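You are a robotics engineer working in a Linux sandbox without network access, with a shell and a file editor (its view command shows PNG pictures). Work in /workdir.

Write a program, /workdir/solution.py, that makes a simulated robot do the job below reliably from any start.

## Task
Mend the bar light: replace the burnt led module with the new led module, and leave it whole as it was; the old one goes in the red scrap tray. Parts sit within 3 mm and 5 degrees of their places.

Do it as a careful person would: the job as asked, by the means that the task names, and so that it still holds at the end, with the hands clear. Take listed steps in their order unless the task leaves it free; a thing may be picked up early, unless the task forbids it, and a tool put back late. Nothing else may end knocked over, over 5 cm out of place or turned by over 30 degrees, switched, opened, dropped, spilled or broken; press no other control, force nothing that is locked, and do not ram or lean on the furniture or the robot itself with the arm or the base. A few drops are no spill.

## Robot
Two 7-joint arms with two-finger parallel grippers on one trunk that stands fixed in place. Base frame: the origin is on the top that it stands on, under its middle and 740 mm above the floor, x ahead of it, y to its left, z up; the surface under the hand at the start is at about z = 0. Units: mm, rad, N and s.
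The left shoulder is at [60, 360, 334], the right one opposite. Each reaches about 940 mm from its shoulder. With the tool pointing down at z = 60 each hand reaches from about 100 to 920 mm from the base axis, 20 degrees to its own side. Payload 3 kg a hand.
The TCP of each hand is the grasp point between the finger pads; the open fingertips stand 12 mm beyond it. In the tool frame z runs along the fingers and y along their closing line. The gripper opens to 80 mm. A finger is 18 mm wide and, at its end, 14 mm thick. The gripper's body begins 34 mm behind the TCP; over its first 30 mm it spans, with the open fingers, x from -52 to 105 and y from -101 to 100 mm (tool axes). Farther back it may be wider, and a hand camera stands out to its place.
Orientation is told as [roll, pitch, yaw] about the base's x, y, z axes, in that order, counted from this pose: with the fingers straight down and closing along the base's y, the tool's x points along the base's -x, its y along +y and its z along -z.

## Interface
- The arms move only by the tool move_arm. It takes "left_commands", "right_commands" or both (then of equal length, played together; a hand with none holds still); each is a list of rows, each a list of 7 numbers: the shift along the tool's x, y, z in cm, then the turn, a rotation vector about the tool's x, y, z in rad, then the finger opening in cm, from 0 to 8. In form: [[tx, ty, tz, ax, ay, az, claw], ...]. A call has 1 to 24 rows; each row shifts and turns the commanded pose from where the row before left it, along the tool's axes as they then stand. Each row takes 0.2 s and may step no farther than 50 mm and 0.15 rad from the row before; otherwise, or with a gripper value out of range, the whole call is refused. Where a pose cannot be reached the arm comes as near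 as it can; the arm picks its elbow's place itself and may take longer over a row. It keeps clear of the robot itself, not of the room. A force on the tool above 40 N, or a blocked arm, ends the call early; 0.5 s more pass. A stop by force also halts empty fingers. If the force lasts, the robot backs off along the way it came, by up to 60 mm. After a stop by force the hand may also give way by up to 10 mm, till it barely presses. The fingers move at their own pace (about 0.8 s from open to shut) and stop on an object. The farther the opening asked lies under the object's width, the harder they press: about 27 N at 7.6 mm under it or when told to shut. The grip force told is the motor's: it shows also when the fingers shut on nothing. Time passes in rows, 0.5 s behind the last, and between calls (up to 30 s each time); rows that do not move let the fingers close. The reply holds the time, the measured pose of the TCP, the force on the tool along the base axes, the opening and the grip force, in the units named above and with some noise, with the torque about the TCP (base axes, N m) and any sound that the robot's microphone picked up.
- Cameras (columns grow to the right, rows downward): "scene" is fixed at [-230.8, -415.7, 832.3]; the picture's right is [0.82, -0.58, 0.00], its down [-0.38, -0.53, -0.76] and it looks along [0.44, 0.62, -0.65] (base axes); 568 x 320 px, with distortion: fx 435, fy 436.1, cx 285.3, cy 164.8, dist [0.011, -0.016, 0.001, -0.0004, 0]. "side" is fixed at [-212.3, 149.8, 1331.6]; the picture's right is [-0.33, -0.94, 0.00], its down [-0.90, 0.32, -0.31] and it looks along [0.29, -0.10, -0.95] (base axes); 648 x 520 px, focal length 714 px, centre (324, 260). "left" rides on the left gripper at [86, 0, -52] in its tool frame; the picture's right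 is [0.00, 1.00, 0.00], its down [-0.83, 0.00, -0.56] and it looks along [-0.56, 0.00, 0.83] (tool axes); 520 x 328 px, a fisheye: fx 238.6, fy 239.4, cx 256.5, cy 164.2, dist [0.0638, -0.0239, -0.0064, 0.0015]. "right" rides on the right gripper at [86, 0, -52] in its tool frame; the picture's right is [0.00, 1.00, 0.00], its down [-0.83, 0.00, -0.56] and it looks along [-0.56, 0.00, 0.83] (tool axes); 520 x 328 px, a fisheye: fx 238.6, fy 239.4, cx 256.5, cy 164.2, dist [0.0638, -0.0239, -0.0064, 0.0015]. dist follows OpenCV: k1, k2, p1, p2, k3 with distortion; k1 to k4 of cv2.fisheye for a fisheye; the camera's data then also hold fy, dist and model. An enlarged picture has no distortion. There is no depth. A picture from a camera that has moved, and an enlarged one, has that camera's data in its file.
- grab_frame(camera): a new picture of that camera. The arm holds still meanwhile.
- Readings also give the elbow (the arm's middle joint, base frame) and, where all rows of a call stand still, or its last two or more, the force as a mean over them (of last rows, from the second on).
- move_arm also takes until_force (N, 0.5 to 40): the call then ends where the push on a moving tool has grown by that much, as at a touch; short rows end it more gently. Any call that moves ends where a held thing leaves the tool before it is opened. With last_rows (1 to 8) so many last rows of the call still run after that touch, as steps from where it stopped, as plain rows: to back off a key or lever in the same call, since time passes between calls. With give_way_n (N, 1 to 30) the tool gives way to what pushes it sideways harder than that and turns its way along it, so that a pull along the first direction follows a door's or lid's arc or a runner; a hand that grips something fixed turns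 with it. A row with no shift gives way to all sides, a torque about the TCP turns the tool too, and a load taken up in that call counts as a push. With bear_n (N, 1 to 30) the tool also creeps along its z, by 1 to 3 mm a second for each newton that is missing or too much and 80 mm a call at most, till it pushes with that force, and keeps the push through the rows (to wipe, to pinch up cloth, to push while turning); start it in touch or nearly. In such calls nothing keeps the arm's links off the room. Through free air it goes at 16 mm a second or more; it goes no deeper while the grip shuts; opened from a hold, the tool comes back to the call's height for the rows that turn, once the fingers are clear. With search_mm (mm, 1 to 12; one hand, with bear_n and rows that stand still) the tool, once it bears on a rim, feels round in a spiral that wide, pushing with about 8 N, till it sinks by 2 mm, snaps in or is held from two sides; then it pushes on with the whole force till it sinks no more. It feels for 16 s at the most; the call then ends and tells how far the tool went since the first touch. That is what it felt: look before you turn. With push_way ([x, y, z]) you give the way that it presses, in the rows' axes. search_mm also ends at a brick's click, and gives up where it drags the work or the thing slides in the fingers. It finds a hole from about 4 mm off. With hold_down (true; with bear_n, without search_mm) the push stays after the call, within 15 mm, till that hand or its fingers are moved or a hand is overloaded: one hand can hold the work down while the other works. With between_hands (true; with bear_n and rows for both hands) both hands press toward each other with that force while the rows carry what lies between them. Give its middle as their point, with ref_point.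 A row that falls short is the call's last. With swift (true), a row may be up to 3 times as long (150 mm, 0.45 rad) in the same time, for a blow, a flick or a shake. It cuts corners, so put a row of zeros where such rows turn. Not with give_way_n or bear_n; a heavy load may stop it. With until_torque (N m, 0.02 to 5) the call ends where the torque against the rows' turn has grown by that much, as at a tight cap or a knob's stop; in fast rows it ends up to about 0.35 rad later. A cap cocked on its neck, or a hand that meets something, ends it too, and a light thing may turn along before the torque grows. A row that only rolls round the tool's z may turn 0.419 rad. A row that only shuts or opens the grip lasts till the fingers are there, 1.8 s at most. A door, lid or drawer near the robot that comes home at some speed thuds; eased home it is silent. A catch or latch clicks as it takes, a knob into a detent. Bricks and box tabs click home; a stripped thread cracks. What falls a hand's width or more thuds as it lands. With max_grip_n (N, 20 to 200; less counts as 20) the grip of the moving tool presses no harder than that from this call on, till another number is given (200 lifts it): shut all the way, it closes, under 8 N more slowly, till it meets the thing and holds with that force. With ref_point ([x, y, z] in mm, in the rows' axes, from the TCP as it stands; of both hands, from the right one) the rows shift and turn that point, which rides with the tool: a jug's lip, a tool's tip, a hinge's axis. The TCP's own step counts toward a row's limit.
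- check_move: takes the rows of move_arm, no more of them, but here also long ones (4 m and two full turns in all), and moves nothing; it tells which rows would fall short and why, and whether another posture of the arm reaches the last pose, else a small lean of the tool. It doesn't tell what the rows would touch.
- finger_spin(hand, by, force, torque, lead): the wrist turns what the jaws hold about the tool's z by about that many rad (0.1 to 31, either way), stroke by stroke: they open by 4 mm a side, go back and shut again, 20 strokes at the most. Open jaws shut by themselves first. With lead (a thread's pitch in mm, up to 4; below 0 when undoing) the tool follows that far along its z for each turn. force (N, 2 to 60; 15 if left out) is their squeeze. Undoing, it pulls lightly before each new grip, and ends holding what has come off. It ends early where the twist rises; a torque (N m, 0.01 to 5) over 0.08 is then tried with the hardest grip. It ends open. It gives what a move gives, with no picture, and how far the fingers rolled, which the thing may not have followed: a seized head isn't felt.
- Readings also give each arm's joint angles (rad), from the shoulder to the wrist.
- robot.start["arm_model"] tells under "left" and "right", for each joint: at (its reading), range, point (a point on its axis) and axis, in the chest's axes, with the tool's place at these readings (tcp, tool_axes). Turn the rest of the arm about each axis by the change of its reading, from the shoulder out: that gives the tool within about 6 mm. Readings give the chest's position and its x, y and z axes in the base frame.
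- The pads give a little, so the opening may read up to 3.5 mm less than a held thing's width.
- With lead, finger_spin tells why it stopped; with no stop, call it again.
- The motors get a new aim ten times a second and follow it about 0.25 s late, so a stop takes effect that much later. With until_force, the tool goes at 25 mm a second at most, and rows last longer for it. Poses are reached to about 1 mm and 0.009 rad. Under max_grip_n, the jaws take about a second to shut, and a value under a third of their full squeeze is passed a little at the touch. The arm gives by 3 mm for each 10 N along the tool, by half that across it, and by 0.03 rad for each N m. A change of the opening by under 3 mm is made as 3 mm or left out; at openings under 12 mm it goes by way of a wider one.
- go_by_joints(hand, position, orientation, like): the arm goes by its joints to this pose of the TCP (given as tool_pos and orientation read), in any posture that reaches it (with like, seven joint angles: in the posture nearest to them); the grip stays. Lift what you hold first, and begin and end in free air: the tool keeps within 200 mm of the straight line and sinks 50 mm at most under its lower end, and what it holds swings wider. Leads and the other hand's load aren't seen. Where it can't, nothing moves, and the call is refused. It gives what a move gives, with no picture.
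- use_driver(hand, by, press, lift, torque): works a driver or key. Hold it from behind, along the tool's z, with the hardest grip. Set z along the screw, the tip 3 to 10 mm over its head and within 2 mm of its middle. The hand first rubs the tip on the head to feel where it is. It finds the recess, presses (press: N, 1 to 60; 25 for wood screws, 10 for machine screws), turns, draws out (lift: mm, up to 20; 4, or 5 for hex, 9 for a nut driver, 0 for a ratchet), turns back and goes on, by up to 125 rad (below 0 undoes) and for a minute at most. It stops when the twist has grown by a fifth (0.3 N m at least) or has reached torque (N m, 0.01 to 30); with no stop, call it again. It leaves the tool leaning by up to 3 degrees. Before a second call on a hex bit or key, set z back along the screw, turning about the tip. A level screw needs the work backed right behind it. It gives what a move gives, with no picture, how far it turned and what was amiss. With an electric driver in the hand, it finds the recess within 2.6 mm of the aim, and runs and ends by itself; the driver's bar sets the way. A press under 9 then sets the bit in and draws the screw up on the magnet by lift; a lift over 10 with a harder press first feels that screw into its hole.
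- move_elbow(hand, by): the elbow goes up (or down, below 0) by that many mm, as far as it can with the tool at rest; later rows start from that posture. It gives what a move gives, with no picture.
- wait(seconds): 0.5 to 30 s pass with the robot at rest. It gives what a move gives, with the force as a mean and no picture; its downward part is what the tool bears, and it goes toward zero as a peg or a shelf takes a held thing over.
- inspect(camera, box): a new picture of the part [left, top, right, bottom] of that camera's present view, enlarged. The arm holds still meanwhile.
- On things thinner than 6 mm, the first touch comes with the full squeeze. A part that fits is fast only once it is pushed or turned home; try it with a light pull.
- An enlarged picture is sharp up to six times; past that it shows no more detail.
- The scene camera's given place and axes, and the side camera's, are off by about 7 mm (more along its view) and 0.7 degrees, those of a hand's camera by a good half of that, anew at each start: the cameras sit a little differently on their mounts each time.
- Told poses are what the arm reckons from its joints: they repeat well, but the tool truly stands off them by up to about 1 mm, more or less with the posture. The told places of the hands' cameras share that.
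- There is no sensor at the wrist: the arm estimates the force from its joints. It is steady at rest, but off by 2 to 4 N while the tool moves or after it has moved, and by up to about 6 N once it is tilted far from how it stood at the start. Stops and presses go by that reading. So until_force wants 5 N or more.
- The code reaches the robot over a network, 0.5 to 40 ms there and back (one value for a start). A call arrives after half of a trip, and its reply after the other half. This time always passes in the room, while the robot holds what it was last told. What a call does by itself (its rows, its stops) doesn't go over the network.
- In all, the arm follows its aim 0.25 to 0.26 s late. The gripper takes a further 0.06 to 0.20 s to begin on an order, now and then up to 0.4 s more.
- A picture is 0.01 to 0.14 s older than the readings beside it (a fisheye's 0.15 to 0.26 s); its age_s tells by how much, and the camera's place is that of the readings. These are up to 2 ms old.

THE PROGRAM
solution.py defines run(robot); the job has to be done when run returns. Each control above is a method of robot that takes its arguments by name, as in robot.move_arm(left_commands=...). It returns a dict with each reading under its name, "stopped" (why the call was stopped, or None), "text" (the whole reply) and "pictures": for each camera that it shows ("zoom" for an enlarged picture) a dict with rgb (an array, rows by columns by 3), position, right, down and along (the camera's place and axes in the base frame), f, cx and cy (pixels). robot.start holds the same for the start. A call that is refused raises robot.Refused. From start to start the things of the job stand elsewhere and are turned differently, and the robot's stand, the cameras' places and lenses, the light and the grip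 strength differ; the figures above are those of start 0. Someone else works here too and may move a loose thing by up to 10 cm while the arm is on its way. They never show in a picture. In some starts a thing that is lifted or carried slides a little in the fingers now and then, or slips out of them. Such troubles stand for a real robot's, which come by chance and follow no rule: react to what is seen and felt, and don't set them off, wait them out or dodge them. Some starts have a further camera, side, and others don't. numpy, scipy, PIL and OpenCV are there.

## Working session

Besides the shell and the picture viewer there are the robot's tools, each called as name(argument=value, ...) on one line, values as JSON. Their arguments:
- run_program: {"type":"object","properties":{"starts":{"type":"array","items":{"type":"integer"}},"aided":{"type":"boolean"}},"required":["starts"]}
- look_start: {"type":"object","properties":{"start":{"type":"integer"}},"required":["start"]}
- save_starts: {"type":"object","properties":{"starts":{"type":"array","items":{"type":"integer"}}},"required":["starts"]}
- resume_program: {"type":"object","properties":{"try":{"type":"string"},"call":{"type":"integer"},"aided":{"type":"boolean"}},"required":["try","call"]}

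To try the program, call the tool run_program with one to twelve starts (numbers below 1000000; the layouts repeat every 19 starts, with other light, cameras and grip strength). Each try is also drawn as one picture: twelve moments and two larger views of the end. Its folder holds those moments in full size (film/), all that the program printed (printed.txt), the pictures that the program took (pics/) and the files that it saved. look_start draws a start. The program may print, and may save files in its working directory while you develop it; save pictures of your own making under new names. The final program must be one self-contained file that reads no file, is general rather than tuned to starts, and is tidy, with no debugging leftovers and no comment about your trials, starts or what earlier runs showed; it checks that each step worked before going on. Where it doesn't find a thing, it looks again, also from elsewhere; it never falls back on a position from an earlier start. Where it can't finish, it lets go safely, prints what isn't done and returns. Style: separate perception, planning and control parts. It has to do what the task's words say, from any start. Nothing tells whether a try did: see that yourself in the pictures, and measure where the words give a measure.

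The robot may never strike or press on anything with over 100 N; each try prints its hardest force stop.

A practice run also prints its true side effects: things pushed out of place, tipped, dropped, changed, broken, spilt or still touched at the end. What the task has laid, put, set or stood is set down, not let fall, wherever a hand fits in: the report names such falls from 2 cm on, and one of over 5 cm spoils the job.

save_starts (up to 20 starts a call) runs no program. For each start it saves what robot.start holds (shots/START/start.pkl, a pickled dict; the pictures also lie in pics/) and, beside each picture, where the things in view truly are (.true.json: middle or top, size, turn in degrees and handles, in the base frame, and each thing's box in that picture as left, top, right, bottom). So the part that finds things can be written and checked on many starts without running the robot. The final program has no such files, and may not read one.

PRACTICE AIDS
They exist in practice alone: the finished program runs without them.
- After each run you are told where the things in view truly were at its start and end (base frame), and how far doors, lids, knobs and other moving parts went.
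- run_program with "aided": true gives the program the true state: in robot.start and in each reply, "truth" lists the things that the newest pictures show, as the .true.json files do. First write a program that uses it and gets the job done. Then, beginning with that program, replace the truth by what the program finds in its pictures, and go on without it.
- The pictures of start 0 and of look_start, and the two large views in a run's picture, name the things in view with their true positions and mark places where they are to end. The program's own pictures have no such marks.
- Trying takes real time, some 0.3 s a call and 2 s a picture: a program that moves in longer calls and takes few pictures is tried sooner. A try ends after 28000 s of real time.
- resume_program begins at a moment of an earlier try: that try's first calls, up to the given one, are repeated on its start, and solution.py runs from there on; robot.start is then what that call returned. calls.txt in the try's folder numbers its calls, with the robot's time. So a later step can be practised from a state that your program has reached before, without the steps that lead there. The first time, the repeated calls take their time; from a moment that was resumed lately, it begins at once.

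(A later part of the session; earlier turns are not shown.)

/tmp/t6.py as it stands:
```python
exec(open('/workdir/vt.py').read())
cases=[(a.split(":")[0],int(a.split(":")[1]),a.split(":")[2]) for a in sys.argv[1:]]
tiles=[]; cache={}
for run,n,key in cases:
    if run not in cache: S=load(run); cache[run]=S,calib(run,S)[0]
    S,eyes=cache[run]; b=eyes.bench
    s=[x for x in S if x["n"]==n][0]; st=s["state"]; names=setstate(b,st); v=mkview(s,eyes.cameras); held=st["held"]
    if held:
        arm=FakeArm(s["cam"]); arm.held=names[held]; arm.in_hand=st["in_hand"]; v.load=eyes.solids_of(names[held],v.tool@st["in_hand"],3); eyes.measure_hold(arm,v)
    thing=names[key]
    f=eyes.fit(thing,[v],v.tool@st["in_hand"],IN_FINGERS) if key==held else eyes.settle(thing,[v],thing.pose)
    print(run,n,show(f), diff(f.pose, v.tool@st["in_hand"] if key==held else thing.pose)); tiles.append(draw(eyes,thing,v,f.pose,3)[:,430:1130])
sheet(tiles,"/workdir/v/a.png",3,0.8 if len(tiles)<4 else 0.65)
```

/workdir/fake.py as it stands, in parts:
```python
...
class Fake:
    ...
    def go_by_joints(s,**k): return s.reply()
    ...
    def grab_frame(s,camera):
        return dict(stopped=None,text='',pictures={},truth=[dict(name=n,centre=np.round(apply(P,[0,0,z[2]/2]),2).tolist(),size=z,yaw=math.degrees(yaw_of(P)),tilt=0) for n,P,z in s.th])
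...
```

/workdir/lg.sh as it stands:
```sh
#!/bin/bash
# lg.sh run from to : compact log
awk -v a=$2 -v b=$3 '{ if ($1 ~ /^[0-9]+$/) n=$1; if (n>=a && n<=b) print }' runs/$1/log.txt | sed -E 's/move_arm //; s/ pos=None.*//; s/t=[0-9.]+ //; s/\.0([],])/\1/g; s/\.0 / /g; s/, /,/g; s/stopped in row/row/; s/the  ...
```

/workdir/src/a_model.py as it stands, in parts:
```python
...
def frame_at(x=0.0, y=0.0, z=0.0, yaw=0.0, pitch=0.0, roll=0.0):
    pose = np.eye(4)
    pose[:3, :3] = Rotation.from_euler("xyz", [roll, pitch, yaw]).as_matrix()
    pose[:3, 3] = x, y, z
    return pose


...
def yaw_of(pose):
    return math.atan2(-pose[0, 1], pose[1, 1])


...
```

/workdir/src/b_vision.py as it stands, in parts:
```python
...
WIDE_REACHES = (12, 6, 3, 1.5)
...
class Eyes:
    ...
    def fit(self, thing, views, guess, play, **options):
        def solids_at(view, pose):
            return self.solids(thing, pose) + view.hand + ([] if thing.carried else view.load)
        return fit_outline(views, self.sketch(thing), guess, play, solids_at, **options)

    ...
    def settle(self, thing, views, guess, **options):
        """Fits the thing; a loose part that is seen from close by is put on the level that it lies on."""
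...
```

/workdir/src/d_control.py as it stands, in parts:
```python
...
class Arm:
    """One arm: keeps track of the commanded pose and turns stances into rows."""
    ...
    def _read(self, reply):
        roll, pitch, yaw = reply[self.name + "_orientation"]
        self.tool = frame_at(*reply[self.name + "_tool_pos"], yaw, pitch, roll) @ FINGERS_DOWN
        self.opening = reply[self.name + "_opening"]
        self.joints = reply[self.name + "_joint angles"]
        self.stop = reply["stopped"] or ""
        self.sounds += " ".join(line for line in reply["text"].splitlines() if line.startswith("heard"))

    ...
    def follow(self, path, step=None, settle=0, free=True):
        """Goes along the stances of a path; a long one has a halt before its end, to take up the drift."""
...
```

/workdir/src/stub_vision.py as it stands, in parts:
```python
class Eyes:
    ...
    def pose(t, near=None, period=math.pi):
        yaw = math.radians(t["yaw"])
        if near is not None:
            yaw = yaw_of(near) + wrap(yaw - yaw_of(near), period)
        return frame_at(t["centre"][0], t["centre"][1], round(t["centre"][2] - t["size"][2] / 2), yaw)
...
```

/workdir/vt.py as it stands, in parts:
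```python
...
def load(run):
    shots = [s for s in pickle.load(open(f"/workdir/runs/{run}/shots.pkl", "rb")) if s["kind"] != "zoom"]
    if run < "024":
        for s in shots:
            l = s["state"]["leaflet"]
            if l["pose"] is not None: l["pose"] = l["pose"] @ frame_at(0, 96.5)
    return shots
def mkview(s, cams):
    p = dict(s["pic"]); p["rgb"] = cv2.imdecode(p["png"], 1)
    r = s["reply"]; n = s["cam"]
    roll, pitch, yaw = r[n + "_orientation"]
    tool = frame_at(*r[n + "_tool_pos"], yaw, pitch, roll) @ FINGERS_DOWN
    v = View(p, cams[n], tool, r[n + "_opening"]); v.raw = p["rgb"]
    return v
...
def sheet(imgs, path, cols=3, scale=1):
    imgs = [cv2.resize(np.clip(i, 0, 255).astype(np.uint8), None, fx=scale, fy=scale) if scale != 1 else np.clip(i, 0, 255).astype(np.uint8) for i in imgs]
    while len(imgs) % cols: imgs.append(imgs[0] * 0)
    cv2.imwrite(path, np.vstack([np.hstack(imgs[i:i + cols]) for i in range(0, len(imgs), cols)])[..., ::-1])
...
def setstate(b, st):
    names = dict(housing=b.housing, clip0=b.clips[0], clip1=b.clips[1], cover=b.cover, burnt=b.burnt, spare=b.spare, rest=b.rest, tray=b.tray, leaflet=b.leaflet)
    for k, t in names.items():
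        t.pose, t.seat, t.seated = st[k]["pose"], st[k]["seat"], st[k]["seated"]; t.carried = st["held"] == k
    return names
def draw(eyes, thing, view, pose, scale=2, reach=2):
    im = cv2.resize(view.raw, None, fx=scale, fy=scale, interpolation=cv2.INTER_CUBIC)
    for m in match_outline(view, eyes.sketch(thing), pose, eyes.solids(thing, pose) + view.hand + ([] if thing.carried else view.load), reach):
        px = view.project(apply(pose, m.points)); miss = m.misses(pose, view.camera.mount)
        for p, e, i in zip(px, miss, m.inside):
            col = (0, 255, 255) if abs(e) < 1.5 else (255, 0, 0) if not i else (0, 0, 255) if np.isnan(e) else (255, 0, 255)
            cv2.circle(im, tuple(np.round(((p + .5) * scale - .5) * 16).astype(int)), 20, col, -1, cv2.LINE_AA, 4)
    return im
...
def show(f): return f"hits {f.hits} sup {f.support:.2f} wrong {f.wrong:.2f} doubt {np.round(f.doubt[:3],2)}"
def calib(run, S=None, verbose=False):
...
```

```bash
cd /workdir && W=300 ./lg.sh 034_start68 208 226 | grep -v trim | cut -c1-300
```

```text
208 grab_frame right make_room/look
      bar light [195,-58,26] -159 0; led modul [251,-37,21] -159 0; led modul [195,-58,21] -159 0; led modul [139,-80,21] -159 0; glare fra [168,30,9] -150 0; opal diff [168,31,20] -150 0; end clip [292,-92,8] -165 0; end clip [160,-133,8] -144 0; burnt led [232,-339,9] -180 0; module re [269,101,6]
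== pick ['right','cover','g-18/3.1/0.0']
210 right pick/grip/go/follow/move_arm pos=[152.7,23.7,52.3] o=[0,-0.002,0.533] F=[-1.3,0.4,-0.2] open=59.9   
211 grab_frame right pick/grip/look
      bar light [195,-58,26] -159 0; led modul [251,-37,21] -159 0; led modul [195,-58,21] -159 0; led modul [139,-80,21] -159 0; glare fra [168,30,9] -150 0; opal diff [168,31,20] -150 0; end clip [292,-92,8] -165 0; end clip [160,-133,8] -144 0; burnt led [232,-339,9] -180 0; module re [269,101,6]
212 right pick/grip/follow/move_arm pos=[152.2,22.4,48.4] o=[0,-0.002,0.533] F=[-0.5,0.2,0.3] open=59.9   
213 right pick/grip/lower/move_arm pos=[152.5,22.1,15.6] o=[0,-0.002,0.533] F=[-0.1,-0.2,1.8] open=59.9   
214 right pick/grip/close/set_claw/move_arm pos=[152.5,22.1,15.6] o=[0,-0.002,0.533] F=[0.3,0.1,1.6] open=43.7   
215 right pick/grip/close/set_claw/move_arm pos=[152.6,22,15.6] o=[0,-0.004,0.533] F=[0.3,-0.3,0.8] open=43.5   
216 right pick/follow/move_arm pos=[152,21.5,29.4] o=[-0.002,-0.002,0.533] F=[-0.7,-0.4,-1.5] open=43.5   
217 right pick/follow/move_arm pos=[152.1,21.9,40.9] o=[0,-0.002,0.533] F=[-1.6,-1.2,-1.2] open=43.5   
218 grab_frame right pick/look
      bar light [195,-58,26] -159 0; led modul [251,-37,21] -159 0; led modul [195,-58,21] -159 0; led modul [139,-80,21] -159 0; glare fra [167,31,34] -150 0; opal diff [168,31,45] -150 0; end clip [292,-92,8] -165 0; end clip [160,-133,8] -144 0; burnt led [232,-339,9] -180 0; module re [269,101,6
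== place ['right','seat']
220 right place/approach/sight/views/go/follow/move_arm pos=[151.8,-0.3,82.4] o=[-0.001,-0.002,0.374] F=[1.3,-1.7,-1.1] open=43.5   
221 grab_frame right place/approach/sight/views/look
      bar light [195,-58,26] -159 0; led modul [251,-37,21] -159 0; led modul [195,-58,21] -159 0; led modul [139,-80,21] -159 0; glare fra [168,6,76] -159 0; opal diff [168,6,87] -159 0; end clip [292,-92,8] -165 0; end clip [160,-133,8] -144 0; burnt led [232,-339,9] -180 0; module re [269,101,6] 
== place ['right','seat']
223 right place/approach/sight/views/go/follow/move_arm pos=[152.1,0.9,82.2] o=[-0.001,-0.002,0.374] F=[0.7,-1.3,-0.9] open=43.5   
224 grab_frame right place/approach/sight/views/look
      bar light [195,-58,26] -159 0; led modul [251,-37,21] -159 0; led modul [195,-58,21] -159 0; led modul [139,-80,21] -159 0; glare fra [168,7,76] -159 0; opal diff [169,8,87] -159 0; end clip [292,-92,8] -165 0; end clip [160,-133,8] -144 0; burnt led [232,-339,9] -180 0; module re [269,101,6] 
== place ['right','seat']
226 right place/approach/sight/views/go/follow/move_arm pos=[152.1,0.9,82.2] o=[-0.001,-0.002,0.374] F=[0.9,-1.4,-1] open=43.5   
```

```bash
cd /workdir && python3 /tmp/t6.py 034_start68:218:cover 034_start68:221:cover; cat vt.py
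```

```text
034_start68 218 hits 81 sup 0.96 wrong 0.00 doubt [0.11 0.14 0.22] [-0.  -0.2 -1.6 -0.1]
034_start68 221 hits 45 sup 0.47 wrong 0.07 doubt [0.26 0.25 0.42] [ 3.5 -1.2 -2.3  2.3]
"""offline vision test helpers"""
import pickle, sys, time, glob
src = "".join(open(f"/workdir/src/{n}.py").read() for n in ("a_model", "b_vision", "c_plan"))
exec(compile(src, "all", "exec"))
def load(run):
    shots = [s for s in pickle.load(open(f"/workdir/runs/{run}/shots.pkl", "rb")) if s["kind"] != "zoom"]
    if run < "024":
        for s in shots:
            l = s["state"]["leaflet"]
            if l["pose"] is not None: l["pose"] = l["pose"] @ frame_at(0, 96.5)
    return shots
def mkview(s, cams):
    p = dict(s["pic"]); p["rgb"] = cv2.imdecode(p["png"], 1)
    r = s["reply"]; n = s["cam"]
    roll, pitch, yaw = r[n + "_orientation"]
    tool = frame_at(*r[n + "_tool_pos"], yaw, pitch, roll) @ FINGERS_DOWN
    v = View(p, cams[n], tool, r[n + "_opening"]); v.raw = p["rgb"]
    return v
def tpose(t):
    return frame_at(t["centre"][0], t["centre"][1], t["foot_top_z"][0], math.radians(t["yaw"]))
def sheet(imgs, path, cols=3, scale=1):
    imgs = [cv2.resize(np.clip(i, 0, 255).astype(np.uint8), None, fx=scale, fy=scale) if scale != 1 else np.clip(i, 0, 255).astype(np.uint8) for i in imgs]
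    while len(imgs) % cols: imgs.append(imgs[0] * 0)
    cv2.imwrite(path, np.vstack([np.hstack(imgs[i:i + cols]) for i in range(0, len(imgs), cols)])[..., ::-1])
RUNS = ["013_start0", "013_start5", "016_start1", "016_start3", "016_start9", "016_start10", "016_start15", "016_start16"]
class FakeArm:
    def __init__(s, name): s.name = name
def setstate(b, st):
    names = dict(housing=b.housing, clip0=b.clips[0], clip1=b.clips[1], cover=b.cover, burnt=b.burnt, spare=b.spare, rest=b.rest, tray=b.tray, leaflet=b.leaflet)
    for k, t in names.items():
        t.pose, t.seat, t.seated = st[k]["pose"], st[k]["seat"], st[k]["seated"]; t.carried = st["held"] == k
    return names
def draw(eyes, thing, view, pose, scale=2, reach=2):
    im = cv2.resize(view.raw, None, fx=scale, fy=scale, interpolation=cv2.INTER_CUBIC)
    for m in match_outline(view, eyes.sketch(thing), pose, eyes.solids(thing, pose) + view.hand + ([] if thing.carried else view.load), reach):
        px = view.project(apply(pose, m.points)); miss = m.misses(pose, view.camera.mount)
        for p, e, i in zip(px, miss, m.inside):
            col = (0, 255, 255) if abs(e) < 1.5 else (255, 0, 0) if not i else (0, 0, 255) if np.isnan(e) else (255, 0, 255)
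            cv2.circle(im, tuple(np.round(((p + .5) * scale - .5) * 16).astype(int)), 20, col, -1, cv2.LINE_AA, 4)
    return im
def diff(p, q):
    d = inverse(q) @ p
    return np.round([*d[:3, 3], np.degrees(wrap(yaw_of(d), math.pi))], 1)
def show(f): return f"hits {f.hits} sup {f.support:.2f} wrong {f.wrong:.2f} doubt {np.round(f.doubt[:3],2)}"
def calib(run, S=None, verbose=False):
    S = S or load(run); b = Bench(); eyes = Eyes(None, b, Mat(b)); out = {}
    for name in ("right", "left"):
        ss = [s for s in S if s["cam"] == name and "calibrate" in s["stack"]]
        setstate(b, ss[-1]["state"]); views = [mkview(s, eyes.cameras) for s in ss]
        truth = b.housing.pose; cam = eyes.cameras[name]; cam.calibrated = True; t0 = time.time()
        f = eyes.fit(b.housing, views, truth @ frame_at(3, -3, 0, 0.02), ON_LEVEL, reaches=(16, 10, 6, 3, 1.5), camera=cam)
        if verbose: print(run, name, len(views), show(f), "err", diff(f.pose, truth), "mount", np.round(cam.mount[:3, 3], 1), np.round(np.degrees(Rotation.from_matrix(cam.mount[:3, :3]).as_rotvec()), 2), f"{time.time()-t0:.1f}s")
        out[name] = (views, f)
    return eyes, out
TN = dict(housing="bar light housing", clip0="end clip", clip1="end clip", cover="glare frame", burnt="burnt led module", spare="led module", tray="red scrap tray", leaflet="leaflet")
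def true_pose(s, key, near):
    c = [t for t in s["truth"] or [] if t["name"] == TN[key]]
    if not c: return None
    t = min(c, key=lambda t: np.hypot(*(np.array(t["centre"][:2]) - near[:2, 3])))
    p = frame_at(t["centre"][0], t["centre"][1], (t["foot_top_z"][0] + t["foot_top_z"][1] + t["centre"][2]) / 3 - t["size"][2] / 2, math.radians(t["yaw"]))
    if key == "leaflet":
        p = frame_at(t["centre"][0], t["centre"][1], 0, -1.57 + wrap(math.radians(t["yaw"]) + 1.57, math.pi))
    return p
```

View /workdir/v/a.png

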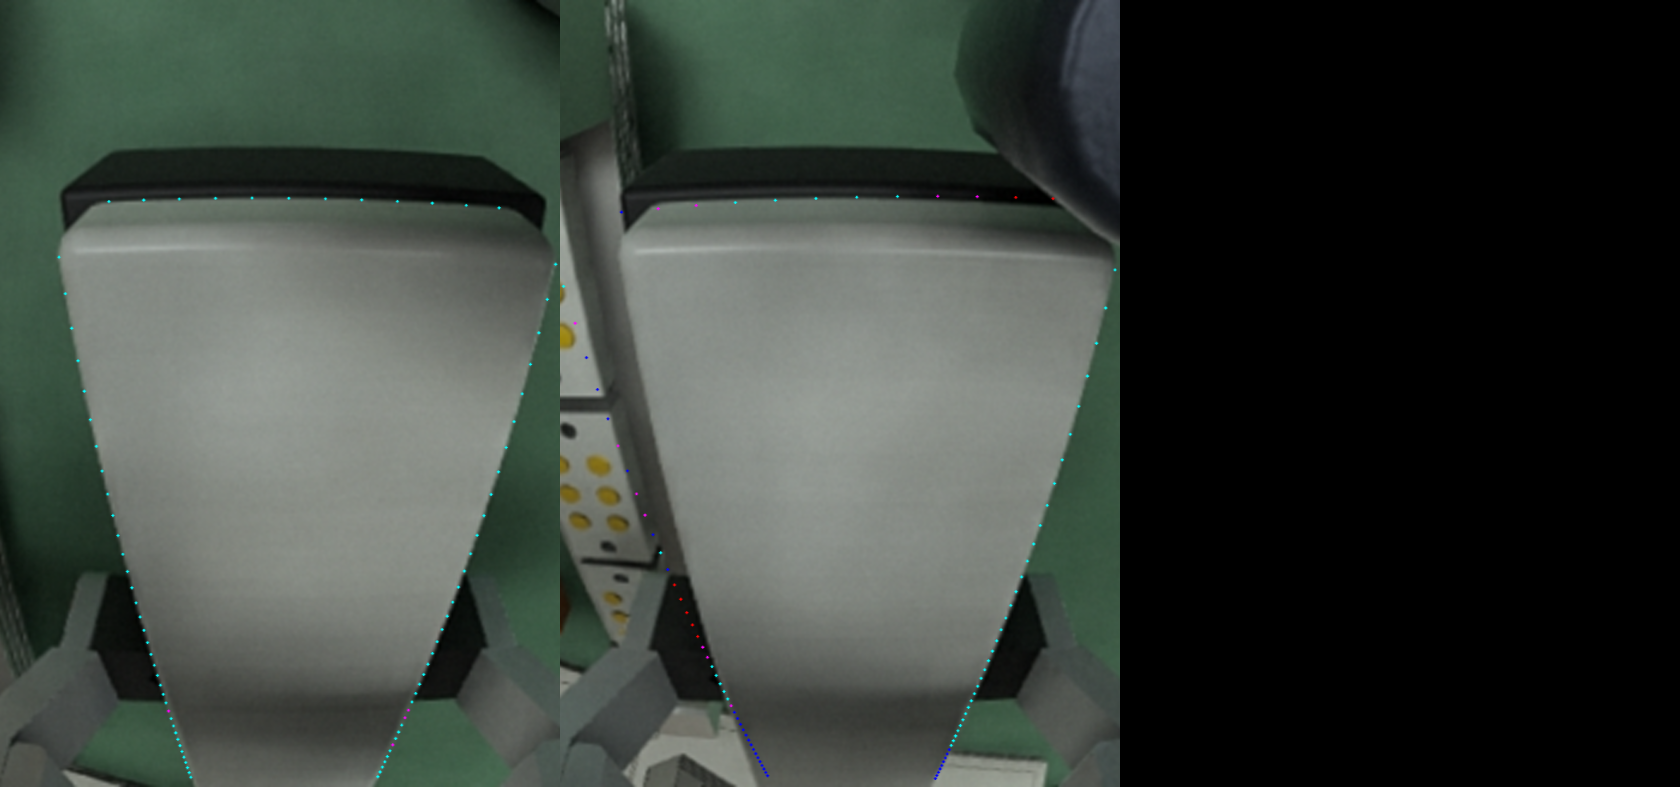

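```bash
cd /workdir && cp solution.py /tmp/sol_keep.py && cat > solution.py <<'EOF'
def run(robot):
    s = robot.start
    print("L", s["left_joint angles"], s["left_elbow"], s["left_tool_pos"])
    print("R", s["right_joint angles"], s["right_elbow"], s["right_tool_pos"])
    robot.grab_frame(camera="scene")
    r = robot.go_by_joints(hand="left", position=[300, 760, 400], orientation=[0.0, 0.0, 0.8], like=[0.0, -0.5, -0.9, 2.2, -0.4, 1.3, 0.1])
    print(r["text"])
    robot.grab_frame(camera="scene")
EOF
tail -3 runs/034_start62/calls.txt | cut -c1-200; grep -i -E "force|side eff|touch" runs/034_start62/*.txt | grep -v log.txt | grep -v calls.txt | head
```

```text
279 366.0 s move_arm
280 367.3 s move_arm
281 370.2 s go_by_joints
```

resume_program(try="034_start62", call=280)

```text
start 62: the program ran to its end; ended at 373 s after 3 calls; force stops 1, the hardest at 40 N; side effects: none; picture: runs/035_start62/film.png
truly, at the start (base frame, mm): bar light housing middle [209.0, -60.0, 26.0], turned -83.0 degrees; led module middle [241.0, 233.0, 17.0], turned -51.0 degrees; glare frame middle [209.0, -60.0, 25.0], turned -83.0 degrees; opal diffuser middle [209.0, -60.0, 36.0], turned -83.0 degrees; end clip middle [197.0, 42.0, 52.0], turned -83.0 degrees; end clip middle [222.0, -163.0, 52.0], turned -83.0 degrees; scrap top [230.0, -290.0, 4.0], turned -90.0 degrees; price list book middle [500.0, -410.0, 8.0], turned -94.0 degrees; leaflet middle [427.0, 25.0, 133.0], turned -94.0 degrees; red scrap tray middle [230.0, -290.0, 15.0], turned -90.0 degrees; black antistatic tote middle [500.0, 440.0, 28.0], turned -91.0 degrees; module rest middle [241.0, 233.0, 6.0], turned 39.0 degrees
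truly, at the end (base frame, mm): bar light housing middle [206.0, -60.0, 26.0], turned -82.0 degrees; led module middle [207.0, -60.0, 21.0], turned -82.0 degrees; glare frame middle [207.0, -60.0, 25.0], turned -82.0 degrees; opal diffuser middle [207.0, -60.0, 36.0], turned -82.0 degrees; end clip middle [192.0, 42.0, 52.0], turned -82.0 degrees; end clip middle [221.0, -162.0, 52.0], turned -83.0 degrees; burnt led module middle [220.0, -294.0, 9.0], turned -146.0 degrees; scrap top [230.0, -290.0, 4.0], turned -90.0 degrees; cream tape roll middle [300.0, -700.0, 24.0], turned -90.0 degrees; boxed spare lens middle [140.0, -825.0, 20.0], turned -84.0 degrees; boxed suction cups middle [220.0, -940.0, 17.0], turned -87.0 degrees; black antistatic tote middle [500.0, -780.0, 28.0], turned -85.0 degrees; price list book middle [500.0, 810.0, 8.0], turned -96.0 degrees
L [-2.506, 1.216, 2.082, 2.11, -0.993, 1.785, 0.56] [-125.1, 584.8, 481.2] [300.1, 759.5, 400.9]
R [-0.229, -0.394, -0.705, 2.199, -0.267, 1.258, -0.009] [-13.9, -397.9, 650.0] [299.6, -759.5, 401.5]
t: 373.4
left_tool_pos: [300.5, 760.2, 400.4]
left_orientation: [0.005, 0.0, 0.801]
left_ft_force: [-1.5, 0.7, 0.8]
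left_torque: [-0.1, -0.19, -0.1]
left_opening: 60.4
left_grasp_force: 0.1
left_joint angles: [0.0, -0.485, -0.88, 2.19, -0.389, 1.297, 0.091]
left_elbow: [-40.7, 424.1, 637.9]
right_tool_pos: [299.6, -759.5, 401.5]
right_orientation: [-0.003, -0.002, -0.801]
right_ft_force: [0.1, -0.6, 0.0]
right_torque: [0.07, 0.27, -0.14]
right_opening: 60.5
right_grasp_force: 0.1
right_joint angles: [-0.229, -0.394, -0.703, 2.199, -0.267, 1.258, -0.009]
right_elbow: [-13.9, -397.9, 650.0]
chest position: [0.1, -0.0, 334.0]
chest axes: [[1.0, 0.0, 0.0], [0.0, 1.0, 0.0], [0.0, 0.0, 1.0]]
head pan, tilt: [-0.276, 1.134]
stops so far: 1, the hardest at 40 N
```

```bash
cd /workdir && cat runs/034_start62/printed.txt | cut -c1-200; grep -n "stopped" runs/034_start62/log.txt | grep -v "as much as was asked" | cut -c1-330; ls runs/035_start62/pics; python3 - <<'EOF'
import pickle
S=pickle.load(open('/workdir/runs/034_start62/shots.pkl','rb'))
for s in S:
    if s['cam']=='left': print(s['n'], s['reply']['left_joint angles'], s['reply']['left_elbow'], s['reply']['left_tool_pos'], s['reply']['left_orientation'][2])
EOF
```

```text
#47 pick left end clip g0/0.0/0.0; aside
#68 pick left end clip g0/3.1/0.0; aside
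#88 pick right cover g-18/3.1/0.0; aside
#117 pick left burnt module g0/0.0/0.0; scrap
  DROP burnt module at [ 231. -290.   43.] []
Setback: the burnt module slipped out of the fingers
#138 hunt burnt module
#146 pick left burnt module g0/0.0/0.0; Setback: the burnt module was not where it had been
#149 pick right new module g0/3.1/0.0; seat
  #174 STOP place/set_down/feel/feel_in/move_arm: stopped in row 2 (right hand): it sank and bears again, or is held from two sides; the com
  #174 feel_in [ 0.2 -2.2 -6.2]
#177 pick right cover g-18/3.1/0.0; seat
  DROP cover at [228.  95.  61.] []
Setback: the cover slipped out of the fingers
#192 hunt cover
#200 pick right cover g-18/3.1/0.0; seat
#223 pick left end clip g0/0.0/0.0; seat
#254 pick left end clip g0/3.1/0.0; seat
  #281 STOP leave/park/take_posture: stopped (left hand): the arm was blocked; the commanded pose is now the measured one
UNDONE: []
calls 281 checks 55 failed 0 pics 54 t 370.2 real 342 cpu 26
243:174 t=236.2 move_arm right place/set_down/feel/feel_in/move_arm pos=[209.2, -62.3, 31.8] o=[0.002, -0.01, 1.684] F=[0.5, -0.9, 0.8] open=24.8 stopped in row 2 (right hand): it sank and bears again, or is held from two sides; the commanded pose is now the measured one  
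380:271 t=356.1 move_arm left place/latch/lower/move_arm pos=[196.8, 42.2, 59.6] o=[0.0, -0.003, -1.452] F=[0.3, 0.3, 1.3] open=43.5 stopped in row 7 (left hand): the force on the tool passed its limit at 40 N (the readings are from after the stop); the commanded pose is now the measured one ['heard: snap'] 
393:281 t=370.2 go_by_joints right leave/park/take_posture pos=[299.5, -759.4, 401.9] o=[-0.004, -0.002, -0.801] F=[-1.1, -0.7, 0.7] open=60.5 stopped (left hand): the arm was blocked; the commanded pose is now the measured one  
319_scene.json
319_scene.png
321_scene.json
321_scene.png
32 [0.644, -1.025, -0.518, 2.892, -0.461, 1.244, -1.585] [-102.0, 532.0, 558.9] [330.2, 330.3, 299.4] -2.098
35 [0.983, -0.607, 0.072, 2.738, 0.047, 1.011, -0.579] [-8.2, 451.1, 640.1] [230.2, 60.4, 299.0] -1.597
38 [1.011, -0.387, 0.152, 2.765, 0.087, 0.759, -0.482] [26.0, 389.9, 657.0] [210.1, 21.0, 229.3] -1.569
41 [1.087, 0.113, 0.091, 2.545, -0.03, 0.487, -1.939] [108.0, 252.9, 639.0] [233.5, -61.9, 129.7] 3.14
44 [1.131, 0.059, 0.056, 2.625, -0.014, 0.456, -0.897] [98.9, 266.8, 644.9] [221.6, -41.9, 129.7] -2.098
47 [1.185, 0.044, 0.066, 2.644, -0.01, 0.452, 0.478] [90.9, 268.8, 645.9] [193.7, -45.7, 130.4] -0.782
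51 [1.201, 0.421, 0.065, 2.229, -0.045, 0.492, -0.147] [129.0, 168.1, 589.0] [221.5, -162.2, 83.0] -1.449
59 [1.201, 0.422, 0.066, 2.222, -0.058, 0.504, -0.136] [128.9, 167.0, 587.9] [221.5, -163.0, 83.1] -1.447
62 [1.319, 1.005, -0.194, 1.297, 0.222, 0.86, 1.065] [153.1, 64.2, 435.0] [342.9, -323.9, 38.6] -0.003
68 [1.323, 1.004, -0.195, 1.299, 0.213, 0.857, 1.079] [152.1, 63.1, 435.1] [342.9, -324.2, 38.8] 0.001
71 [1.143, 0.038, 0.024, 2.885, -0.019, 0.216, -0.258] [97.1, 273.1, 647.1] [195.2, 41.1, 82.7] -1.443
79 [1.115, 0.04, 0.051, 2.883, -0.002, 0.218, -0.281] [97.9, 273.1, 645.9] [196.2, 41.5, 82.2] -1.449
82 [1.176, 0.396, 0.182, 2.491, -0.248, 0.265, -1.292] [122.0, 171.9, 594.0] [136.6, -95.8, 38.3] -2.875
88 [1.152, 0.4, 0.201, 2.487, -0.248, 0.271, -1.304] [125.1, 172.9, 594.1] [137.5, -96.2, 38.5] -2.881
127 [1.103, 0.316, 0.103, 2.553, -0.108, 0.278, -0.14] [131.9, 199.2, 608.9] [209.9, -61.1, 54.9] -1.447
134 [1.1, 0.312, 0.108, 2.557, -0.113, 0.276, -0.136] [131.9, 200.1, 609.1] [209.4, -59.9, 54.9] -1.447
137 [1.052, 0.812, 0.29, 1.681, -0.332, 0.696, -1.107] [180.1, 101.9, 494.2] [230.9, -290.5, 43.0] -2.618
143 [0.798, 0.557, 0.45, 1.78, -0.309, 0.871, -1.229] [195.0, 169.8, 562.9] [298.6, -251.5, 169.5] -2.618
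146 [0.873, 0.597, 0.447, 1.836, -0.349, 0.787, -1.115] [186.0, 154.3, 554.0] [242.7, -257.7, 130.5] -2.616
149 [0.946, 0.747, 0.38, 1.796, -0.41, 0.684, -0.99] [193.2, 121.9, 514.0] [230.2, -264.5, 55.3] -2.546
232 [0.878, 1.052, 0.422, 1.279, -0.469, 0.908, 1.407] [233.0, 98.9, 424.9] [344.0, -323.6, 39.0] 0.005
239 [0.881, 1.049, 0.415, 1.285, -0.463, 0.904, 1.405] [232.2, 98.0, 426.2] [342.9, -323.4, 38.7] 0.005
242 [0.485, 0.646, 0.775, 2.114, -0.737, 0.668, 0.311] [242.9, 198.0, 551.1] [224.3, -182.2, 82.8] -1.452
245 [0.41, 0.559, 0.836, 2.197, -0.686, 0.66, 0.283] [232.0, 217.8, 573.1] [221.2, -162.6, 104.0] -1.452
254 [0.469, 0.604, 0.771, 2.178, -0.735, 0.641, 0.304] [236.9, 205.1, 561.0] [220.5, -163.0, 80.6] -1.468
257 [0.358, 0.679, 0.894, 2.395, -1.119, 0.578, -0.707] [261.0, 216.0, 548.1] [138.0, -96.3, 38.5] -2.88
264 [0.347, 0.686, 0.902, 2.395, -1.129, 0.585, -0.703] [262.9, 217.0, 545.8] [138.7, -96.3, 38.4] -2.88
267 [-0.002, 0.188, 1.03, 2.798, -0.599, 0.29, 0.134] [160.8, 288.9, 636.0] [201.1, 23.0, 82.0] -1.466
275 [-0.14, 0.133, 1.171, 2.864, -0.506, 0.251, 0.068] [143.1, 295.1, 643.0] [196.9, 41.9, 83.2] -1.45
```

```bash
cd /workdir && python3 - <<'EOF'
import glob,re,collections,pickle
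out=[]
for d in sorted(glob.glob('runs/03[1-4]_*')):
    L=[l for l in open(d+'/log.txt') if re.match(r'\d+ t=',l)]
    S=pickle.load(open(d+'/shots.pkl','rb'))
    for a,b in zip(L,L[1:]):
        if 'go_by_joints' in b:
            n=int(b.split()[0]); hand=a.split()[3]
            dt=float(re.search(r't=([\d.]+)',b)[1])-float(re.search(r't=([\d.]+)',a)[1])
            prev=[s for s in S if s['n']<n and s['cam']==hand]
            j=prev[-1]['reply'][hand+'_joint angles'] if prev else None
            out.append((round(dt,1),d[5:],n,hand,j and j[:3]))
print(len(out), collections.Counter(int(o[0]) for o in out))
for o in sorted(out,key=lambda o:-o[0])[:25]: print(o)
EOF
```

```text
176 Counter({1: 109, 2: 57, 3: 7, 6: 2, 5: 1})
(6.7, '033_start62', 251, 'left', [-0.145, 0.131, 1.176])
(6.1, '032_start39', 141, 'left', [1.002, 1.283, 0.656])
(5.9, '033_start44', 134, 'right', [-1.131, -0.367, 2.475])
(3.6, '032_start39', 238, 'left', [2.026, 0.639, -0.747])
(3.6, '034_start65', 29, 'right', [0.368, 0.021, 0.972])
(3.5, '033_start65', 29, 'right', [0.431, 0.014, 0.911])
(3.2, '034_start57', 28, 'right', [0.398, 0.19, 0.693])
(3.1, '031_start56', 27, 'right', [0.606, 0.058, 0.613])
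(3.1, '034_start61', 28, 'right', [0.532, 0.237, 0.681])
(3.0, '032_start25', 27, 'right', [0.661, 0.433, 0.677])
(2.9, '031_start36', 198, 'right', [0.482, 0.103, 0.7])
(2.9, '031_start56', 117, 'right', [0.627, 0.037, 0.588])
(2.9, '034_start62', 281, 'left', [-0.14, 0.133, 1.171])
(2.8, '032_start44', 5, 'left', None)
(2.8, '033_start44', 5, 'left', None)
(2.8, '033_start62', 28, 'right', [0.845, -0.143, 0.236])
(2.8, '033_start73', 151, 'left', [2.077, 0.737, -0.705])
(2.6, '032_start53', 5, 'left', None)
(2.6, '033_start66', 28, 'right', [0.531, 0.337, 0.838])
(2.5, '031_start47', 27, 'right', [0.501, 0.278, 0.85])
(2.5, '033_start44', 29, 'right', [0.564, 0.464, 0.777])
(2.5, '033_start59', 5, 'left', None)
(2.5, '033_start73', 29, 'right', [0.508, 0.276, 0.813])
(2.5, '034_start61', 5, 'left', None)
(2.5, '034_start65', 578, 'right', [0.391, 0.278, 0.717])
```

```bash
cd /workdir && cat > src/x_elbow.py <<'EOF'
def run(robot):
    s = robot.start
    if "arm_model" not in s:
        s["arm_model"] = {"left": {"point": [[60, 360, 0]]}, "right": {"point": [[60, -360, 0]]}}
    s.setdefault("stopped", None)
    arm = Arm(robot, "left")
    print("start", arm.joints, s["left_elbow"], s["t"])
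    for by in (100, 100):
        r = robot.move_elbow(hand="left", by=by); arm._read(r)
        print(r["t"], arm.joints, r["left_elbow"], r["left_tool_pos"], r["stopped"], r["text"].splitlines()[:2], r["text"].splitlines()[-2:])
    arm.follow([np.array([300, 760, 400, 0.8, 0])])
    print("parked", arm.joints)
EOF
cat src/a_model.py src/d_control.py src/x_elbow.py > solution.py
```

```text
(no output)
```

resume_program(try="034_start62", call=277)

```text
start 62: the program crashed; ended at 365 s after 3 calls; force stops 1, the hardest at 40 N; side effects: none; picture: runs/036_start62/film.png
truly, at the start (base frame, mm): bar light housing middle [209.0, -60.0, 26.0], turned -83.0 degrees; led module middle [241.0, 233.0, 17.0], turned -51.0 degrees; glare frame middle [209.0, -60.0, 25.0], turned -83.0 degrees; opal diffuser middle [209.0, -60.0, 36.0], turned -83.0 degrees; end clip middle [197.0, 42.0, 52.0], turned -83.0 degrees; end clip middle [222.0, -163.0, 52.0], turned -83.0 degrees; scrap top [230.0, -290.0, 4.0], turned -90.0 degrees; price list book middle [500.0, -410.0, 8.0], turned -94.0 degrees; leaflet middle [427.0, 25.0, 133.0], turned -94.0 degrees; red scrap tray middle [230.0, -290.0, 15.0], turned -90.0 degrees; black antistatic tote middle [500.0, 440.0, 28.0], turned -91.0 degrees; module rest middle [241.0, 233.0, 6.0], turned 39.0 degrees
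truly, at the end (base frame, mm): bar light housing middle [206.0, -60.0, 26.0], turned -82.0 degrees; led module middle [207.0, -60.0, 21.0], turned -82.0 degrees; glare frame middle [207.0, -60.0, 25.0], turned -82.0 degrees; opal diffuser middle [207.0, -60.0, 36.0], turned -82.0 degrees; end clip middle [192.0, 42.0, 52.0], turned -82.0 degrees; end clip middle [221.0, -162.0, 52.0], turned -83.0 degrees; burnt led module middle [220.0, -294.0, 9.0], turned -146.0 degrees; scrap top [230.0, -290.0, 4.0], turned -90.0 degrees; module rest middle [241.0, 233.0, 6.0], turned 39.0 degrees; leaflet middle [427.0, 25.0, 133.0], turned -94.0 degrees; cream tape roll middle [300.0, -700.0, 24.0], turned -90.0 degrees; boxed spare lens middle [140.0, -825.0, 20.0], turned -84.0 degrees; boxed suction cups middle [220.0, -940.0, 17.0], turned -87.0 degrees; black antistatic tote middle [500.0, -780.0, 28.0], turned -85.0 degrees; red scrap tray middle [230.0, -290.0, 15.0], turned -90.0 degrees; black antistatic tote middle [500.0, 440.0, 28.0], turned -91.0 degrees
start [-0.817, 0.204, 1.833, 2.871, -0.567, 0.374, 0.105] [146.9, 336.8, 648.2] 361.8
362.9 [-1.019, 0.133, 2.089, 2.887, -0.354, 0.337, -0.044] [121.9, 323.8, 653.1] [197.5, 42.3, 109.6] None ['t: 362.9', 'left_tool_pos: [197.5, 42.3, 109.6]'] ['head pan, tilt: [-0.276, 1.134]', 'stops so far: 1, the hardest at 40 N']
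363.7 [-1.019, 0.133, 2.087, 2.887, -0.354, 0.337, -0.042] [121.9, 323.8, 653.1] [197.6, 42.2, 109.6] None ['t: 363.7', 'left_tool_pos: [197.6, 42.2, 109.6]'] ['head pan, tilt: [-0.276, 1.134]', 'stops so far: 1, the hardest at 40 N']
Traceback (most recent call last):
  File "solution.py", line 395, in run
    arm.follow([np.array([300, 760, 400, 0.8, 0])])
    ~~~~~~~~~~^^^^^^^^^^^^^^^^^^^^^^^^^^^^^^^^^^^^^
  File "solution.py", line 337, in follow
    raise (Bumped if self.stop else Unreachable)(f"the {self.name} arm was stopped on its way")
<run_path>.Unreachable: the left arm was stopped on its way
```

```bash
cd /workdir && grep -n "no way" runs/034_start65/printed.txt | head -3; grep -n " check " runs/034_start65/log.txt | cut -c1-420 | head -8; python3 - <<'EOF'
import pickle
S=pickle.load(open('/workdir/runs/034_start65/shots.pkl','rb'))
for s in S[-8:]:
    h=s['cam']; print(s['n'], h, s['reply'][h+'_joint angles'], s['reply'][h+'_elbow'], s['reply'][h+'_tool_pos'], s['reply'][h+'_orientation'][2])
EOF
W=200 ./lg.sh 034_start65 590 700 | grep -v trim | grep -v "^   " | tail -22 | cut -c1-330
```

```text
69:Setback: the left arm finds no way to [300. 760. 400.]
632:432 check hunt/rise/go/route/refused_stances "left hand would fall short: row 1, 2 (row 1: the arm would meet the robot's body; short by 20.0 mm and 0.0 rad; another posture of the arm reaches the last pose)"
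633:433 check hunt/rise/go/route/refused_stances "left hand would fall short: row 1, 2 (row 1: the arm would meet the robot's body; short by 20.0 mm and 0.0 rad; another posture of the arm reaches the last pose)"
634:434 check hunt/rise/go/route/refused_stances "left hand would fall short: row 1, 2 (row 1: the arm would meet the robot's body; short by 20.0 mm and 0.0 rad; another posture of the arm reaches the last pose)"
635:435 check hunt/rise/go/route/refused_stances "left hand would fall short: row 1, 2 (row 1: the arm would meet the robot's body; short by 20.0 mm and 0.0 rad; another posture of the arm reaches the last pose)"
636:436 check hunt/rise/go/route/refused_stances "left hand would fall short: row 1, 2 (row 1: the arm would meet the robot's body; short by 20.0 mm and 0.0 rad; another posture of the arm reaches the last pose)"
637:437 check hunt/rise/go/route/refused_stances "left hand would fall short: row 1, 2 (row 1: the arm would meet the robot's body; short by 20.0 mm and 0.0 rad; another posture of the arm reaches the last pose)"
638:438 check hunt/rise/go/route/refused_stances "left hand would fall short: row 1, 2 (row 1: the arm would meet the robot's body; short by 20.0 mm and 0.0 rad; another posture of the arm reaches the last pose)"
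903:616 check hunt/go/route/refused_stances 'left hand would fall short: row 3, 4 (row 3: joint 6, 7 at its end (1 is at the shoulder); short by 13.0 mm and 0.157 rad; another posture of the arm reaches the last pose)'
574 right [0.391, 0.278, 0.717, 2.395, -0.347, 0.567, -1.492] [174.9, -254.2, 621.2] [268.2, 91.8, 129.9] 2.878
582 left [1.012, 0.199, -0.026, 2.923, 0.094, 0.023, -0.333] [138.0, 240.0, 627.9] [244.9, 97.5, 38.2] -1.225
590 left [1.096, -0.415, -0.363, 2.967, -0.262, 0.586, -1.375] [60.0, 423.9, 653.8] [280.6, 132.5, 170.1] -2.356
593 left [1.389, -0.192, -0.552, 2.909, -0.241, 0.408, -2.337] [104.0, 358.9, 658.2] [269.5, 92.6, 129.4] 2.878
596 left [1.066, 0.201, -0.028, 2.913, 0.333, 0.028, -3.663] [132.2, 235.0, 627.1] [246.9, 98.9, 38.5] 1.914
604 left [0.834, -0.23, 0.143, 2.817, 0.058, 0.552, -3.262] [56.1, 347.1, 660.0] [270.6, 56.8, 170.3] 2.096
607 left [0.674, -0.183, 0.251, 2.925, 0.12, 0.4, -2.33] [64.0, 331.1, 658.8] [270.7, 97.9, 129.5] -3.141
610 left [0.967, 0.311, 0.185, 2.606, 2.236, -0.051, -2.332] [146.0, 207.9, 610.0] [251.8, 86.3, 40.5] -1.229
680 check hunt/engage/park/go/route/refused_stances 'left hand would fall short: row 4,5,6,7,8,9,10,11,12,13,14,15,16,17,18,19,20,21,22,23,24 (row 4: joint 5,6 at its end (1 is at the shoulder); short
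681 check hunt/engage/park/go/route/refused_stances 'left hand would fall short: row 4,5,6,7,8,11,12,13,14,15,16,17,18,19,20,21,22,23 (row 4: joint 5,6 at its end (1 is at the shoulder); short by 21 m
682 check hunt/engage/park/go/route/refused_stances 'left hand would fall short: row 6,7,8,9,10,11,12,13,14,15,16,17,18,19,20,21,22,23,24 (row 6: joint 5,6 at its end (1 is at the shoulder); short by 
683 check hunt/engage/park/go/route/refused_stances 'left hand would fall short: row 3,4,5,6,7,8,9,10,11,12,13,14,15,16,17,18,19,20 (row 3: joint 5,6 at its end (1 is at the shoulder); short by 22 mm 
== hunt ['new module']
684 check hunt/go/route/refused_stances 'left hand would fall short: row 3,4,5,6 (row 3: joint 6,7 at its end (1 is at the shoulder); short by 4 mm and 0.07 rad; another posture of the arm reaches the
685 check hunt/go/route/refused_stances 'left hand would fall short: row 3,4,5,6,7 (row 3: joint 6,7 at its end (1 is at the shoulder); short by 6 mm and 0.105 rad; another posture of the arm reaches 
686 check hunt/go/route/refused_stances 'left hand would fall short: row 3,4,5,6,7 (row 3: joint 6,7 at its end (1 is at the shoulder); short by 8 mm and 0.122 rad; another posture of the arm reaches 
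687 check hunt/go/route/refused_stances 'left hand would fall short: row 4,5,6,7,8 (row 4: joint 6,7 at its end (1 is at the shoulder); short by 13 mm and 0.262 rad; another posture of the arm reaches
688 check hunt/go/route/refused_stances 'left hand would fall short: row 3,4,5,6,7 (row 3: joint 6,7 at its end (1 is at the shoulder); short by 5 mm and 0.07 rad; another posture of the arm reaches t
689 check hunt/go/route/refused_stances 'left hand would fall short: row 3,4,5,6 (row 3: joint 6,7 at its end (1 is at the shoulder); short by 21 mm and 0.314 rad; another posture of the arm reaches t
690 check hunt/go/route/refused_stances 'left hand would fall short: row 3,4,5,6,7 (row 3: joint 6,7 at its end (1 is at the shoulder); short by 11 mm and 0.14 rad; another posture of the arm reaches 
691 check hunt/go/route/refused_stances 'left hand would fall short: row 4,5,6,7,8,9,10 (row 4: joint 6,7 at its end (1 is at the shoulder); short by 7 mm and 0.209 rad; another posture of the arm rea
692 check hunt/go/route/refused_stances 'left hand would fall short: row 4,5,6,7,8,9,10,11 (row 4: joint 6,7 at its end (1 is at the shoulder); short by 6 mm and 0.192 rad; another posture of the arm 
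693 check hunt/go/route/refused_stances 'left hand would fall short: row 4,5,6,7,8,9,10,11 (row 4: joint 6,7 at its end (1 is at the shoulder); short by 10 mm and 0.262 rad; another posture of the arm
694 check hunt/go/route/refused_stances 'left hand would fall short: row 4,5,6,7,8,9,10,11 (row 4: joint 6,7 at its end (1 is at the shoulder); short by 10 mm and 0.262 rad; another posture of the arm
695 check hunt/go/route/refused_stances 'left hand would fall short: row 4,5,6,7,8,9,10 (row 4: joint 6,7 at its end (1 is at the shoulder); short by 2 mm and 0.14 rad; another posture of the arm reac
696 check hunt/go/route/refused_stances 'left hand would fall short: row 4,5,6,7,8,9,10,11 (row 4: joint 6,7 at its end (1 is at the shoulder); short by 12 mm and 0.279 rad; another posture of the arm
697 check hunt/go/route/refused_stances 'left hand would fall short: row 4,5,6,7,8,9,10 (row 4: joint 6,7 at its end (1 is at the shoulder); short by 2 mm and 0.07 rad; another posture of the arm reac
698 check hunt/go/route/refused_stances 'left hand would fall short: row 2,3,4,5,6,7,8,9,10 (row 2: joint 5,6 at its end (1 is at the shoulder); short by 4 mm and 0.017 rad; another posture of the arm
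699 check hunt/go/route/refused_stances 'left hand would fall short: row 3,4,5,9,10,11 (row 3: joint 5,6 at its end (1 is at the shoulder); short by 35 mm and 0.052 rad; another posture of the arm rea
700 check hunt/go/route/refused_stances 'left hand would fall short: row 3,4,5,6,7,8,9,10,11 (row 3: joint 5,6 at its end (1 is at the shoulder); short by 39 mm and 0.175 rad; another posture of the a
```

```bash
cd /workdir && cp -r src src_bak7 && cat > /tmp/t40.py <<'EOF'
exec(open('/workdir/vt.py').read())
run="034_start64"; S=load(run); eyes,_=calib(run,S); b=eyes.bench
ANY_TILT=np.array([10,10,15,0.1,0.3,0.3])
pairs=[(a,c) for a,c in zip(S,S[1:]) if "tell_height" in c["stack"] and c["n"]>220][:4]
tiles=[]
for a,c in pairs:
    names=setstate(b,c["state"]); vs=[mkview(s,eyes.cameras) for s in (a,c)]
    t=[x for x in c["truth"] if x["name"]=="glare frame"][0]
    print(a["n"],c["n"],"truth",t["centre"],t["yaw"],t["tilt"],"belief",b.cover.pose[:3,3].round(),round(math.degrees(yaw_of(b.cover.pose))))
    f=eyes.settle(b.cover,vs,b.cover.pose); print("  level",show(f),f.pose[:3,3].round())
    best=None
    for pitch,roll in ((0,0),(.25,0),(-.25,0),(0,.25),(0,-.25)):
        t0=time.time()
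        g=b.cover.pose@frame_at(z=abs(pitch)*45+abs(roll)*20,pitch=pitch,roll=roll)
        f=eyes.fit(b.cover,vs,g,ANY_TILT,reaches=WIDE_REACHES)
        print("  ",pitch,roll,show(f),f.pose[:3,3].round(),np.degrees(Rotation.from_matrix(f.pose[:3,:3]).as_euler("xyz")).round(),round(time.time()-t0,1))
        if best is None or f.hits*f.support>best.hits*best.support: best=f
    tiles+=[draw(eyes,b.cover,v,best.pose,1) for v in vs]
sheet(tiles,"v/a.png",4,0.8)
EOF
python3 /tmp/t40.py
```

```text
228 231 truth [286.0, -28.0, 17.0] -107.0 24 belief [ 203. -102.    0.] -106
  level hits 122 sup 0.91 wrong 0.00 doubt [0.25 0.11 0.  ] [ 198. -106.   -6.]
   0 0 hits 122 sup 0.91 wrong 0.00 doubt [0.31 4.44 1.13] [ 200. -106.   -7.] [   6.    1. -106.] 0.1
   0.25 0 hits 175 sup 0.65 wrong 0.14 doubt [0.38 0.14 0.34] [ 187. -104.   13.] [ -50.    2. -106.] 0.1
   -0.25 0 hits 144 sup 0.60 wrong 0.29 doubt [0.46 0.39 0.53] [ 183. -123.   13.] [ -45.   -2. -105.] 0.1
   0 0.25 hits 121 sup 0.61 wrong 0.00 doubt [0.33 8.09 3.85] [ 198. -105.   -7.] [  -1.    1. -106.] 0.1
   0 -0.25 hits 176 sup 0.66 wrong 0.01 doubt [0.33 0.21 0.32] [ 187. -104.   13.] [ -50.    2. -106.] 0.1
238 241 truth [286.0, -28.0, 17.0] -107.0 24 belief [279. -25.  12.] -107
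  level hits 236 sup 0.80 wrong 0.04 doubt [0.19 0.12 0.  ] [282. -25.   6.]
   0 0 hits 296 sup 1.00 wrong 0.00 doubt [0.16 0.2  0.22] [291. -28.   9.] [  27.    0. -107.] 0.2
   0.25 0 hits 296 sup 1.00 wrong 0.00 doubt [0.17 0.2  0.22] [291. -28.   9.] [  27.    0. -107.] 0.1
   -0.25 0 hits 296 sup 1.00 wrong 0.00 doubt [0.16 0.2  0.22] [291. -28.   9.] [  27.    0. -107.] 0.1
   0 0.25 hits 296 sup 1.00 wrong 0.00 doubt [0.16 0.24 0.19] [291. -28.   9.] [  27.    0. -107.] 0.1
   0 -0.25 hits 296 sup 1.00 wrong 0.00 doubt [0.16 0.17 0.25] [291. -28.   9.] [  27.    0. -107.] 0.1
267 270 truth [281.0, -27.0, 17.0] -107.0 24 belief [276. -25.   0.] -107
  level hits 205 sup 0.69 wrong 0.40 doubt [0.34 0.1  0.  ] [276. -25.   0.]
   0 0 hits 296 sup 1.00 wrong 0.00 doubt [0.17 0.15 0.2 ] [286. -27.   8.] [  25.    0. -106.] 0.1
   0.25 0 hits 296 sup 1.00 wrong 0.00 doubt [0.18 0.15 0.19] [286. -27.   8.] [  25.    0. -107.] 0.1
   -0.25 0 hits 296 sup 1.00 wrong 0.00 doubt [0.17 0.15 0.2 ] [286. -27.   8.] [  26.    0. -106.] 0.1
   0 0.25 hits 296 sup 1.00 wrong 0.00 doubt [0.17 0.18 0.17] [286. -27.   8.] [  25.    0. -106.] 0.1
   0 -0.25 hits 296 sup 1.00 wrong 0.00 doubt [0.17 0.12 0.22] [286. -27.   8.] [  25.    0. -106.] 0.1
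278 281 truth [281.0, -27.0, 17.0] -107.0 24 belief [276. -24.  10.] -106
  level hits 274 sup 0.93 wrong 0.06 doubt [0.24 0.07 0.  ] [275. -24.  10.]
   0 0 hits 296 sup 1.00 wrong 0.00 doubt [0.16 0.37 0.27] [286. -27.   8.] [  24.   -0. -107.] 0.1
   0.25 0 hits 296 sup 1.00 wrong 0.00 doubt [0.18 0.37 0.26] [286. -27.   8.] [  24.   -0. -107.] 0.1
   -0.25 0 hits 296 sup 1.00 wrong 0.00 doubt [0.16 0.37 0.27] [286. -27.   8.] [  24.   -0. -107.] 0.1
   0 0.25 hits 296 sup 1.00 wrong 0.00 doubt [0.16 0.37 0.26] [286. -27.   8.] [  24.   -0. -107.] 0.1
   0 -0.25 hits 296 sup 1.00 wrong 0.00 doubt [0.16 0.35 0.29] [286. -27.   8.] [  24.   -0. -107.] 0.1
```

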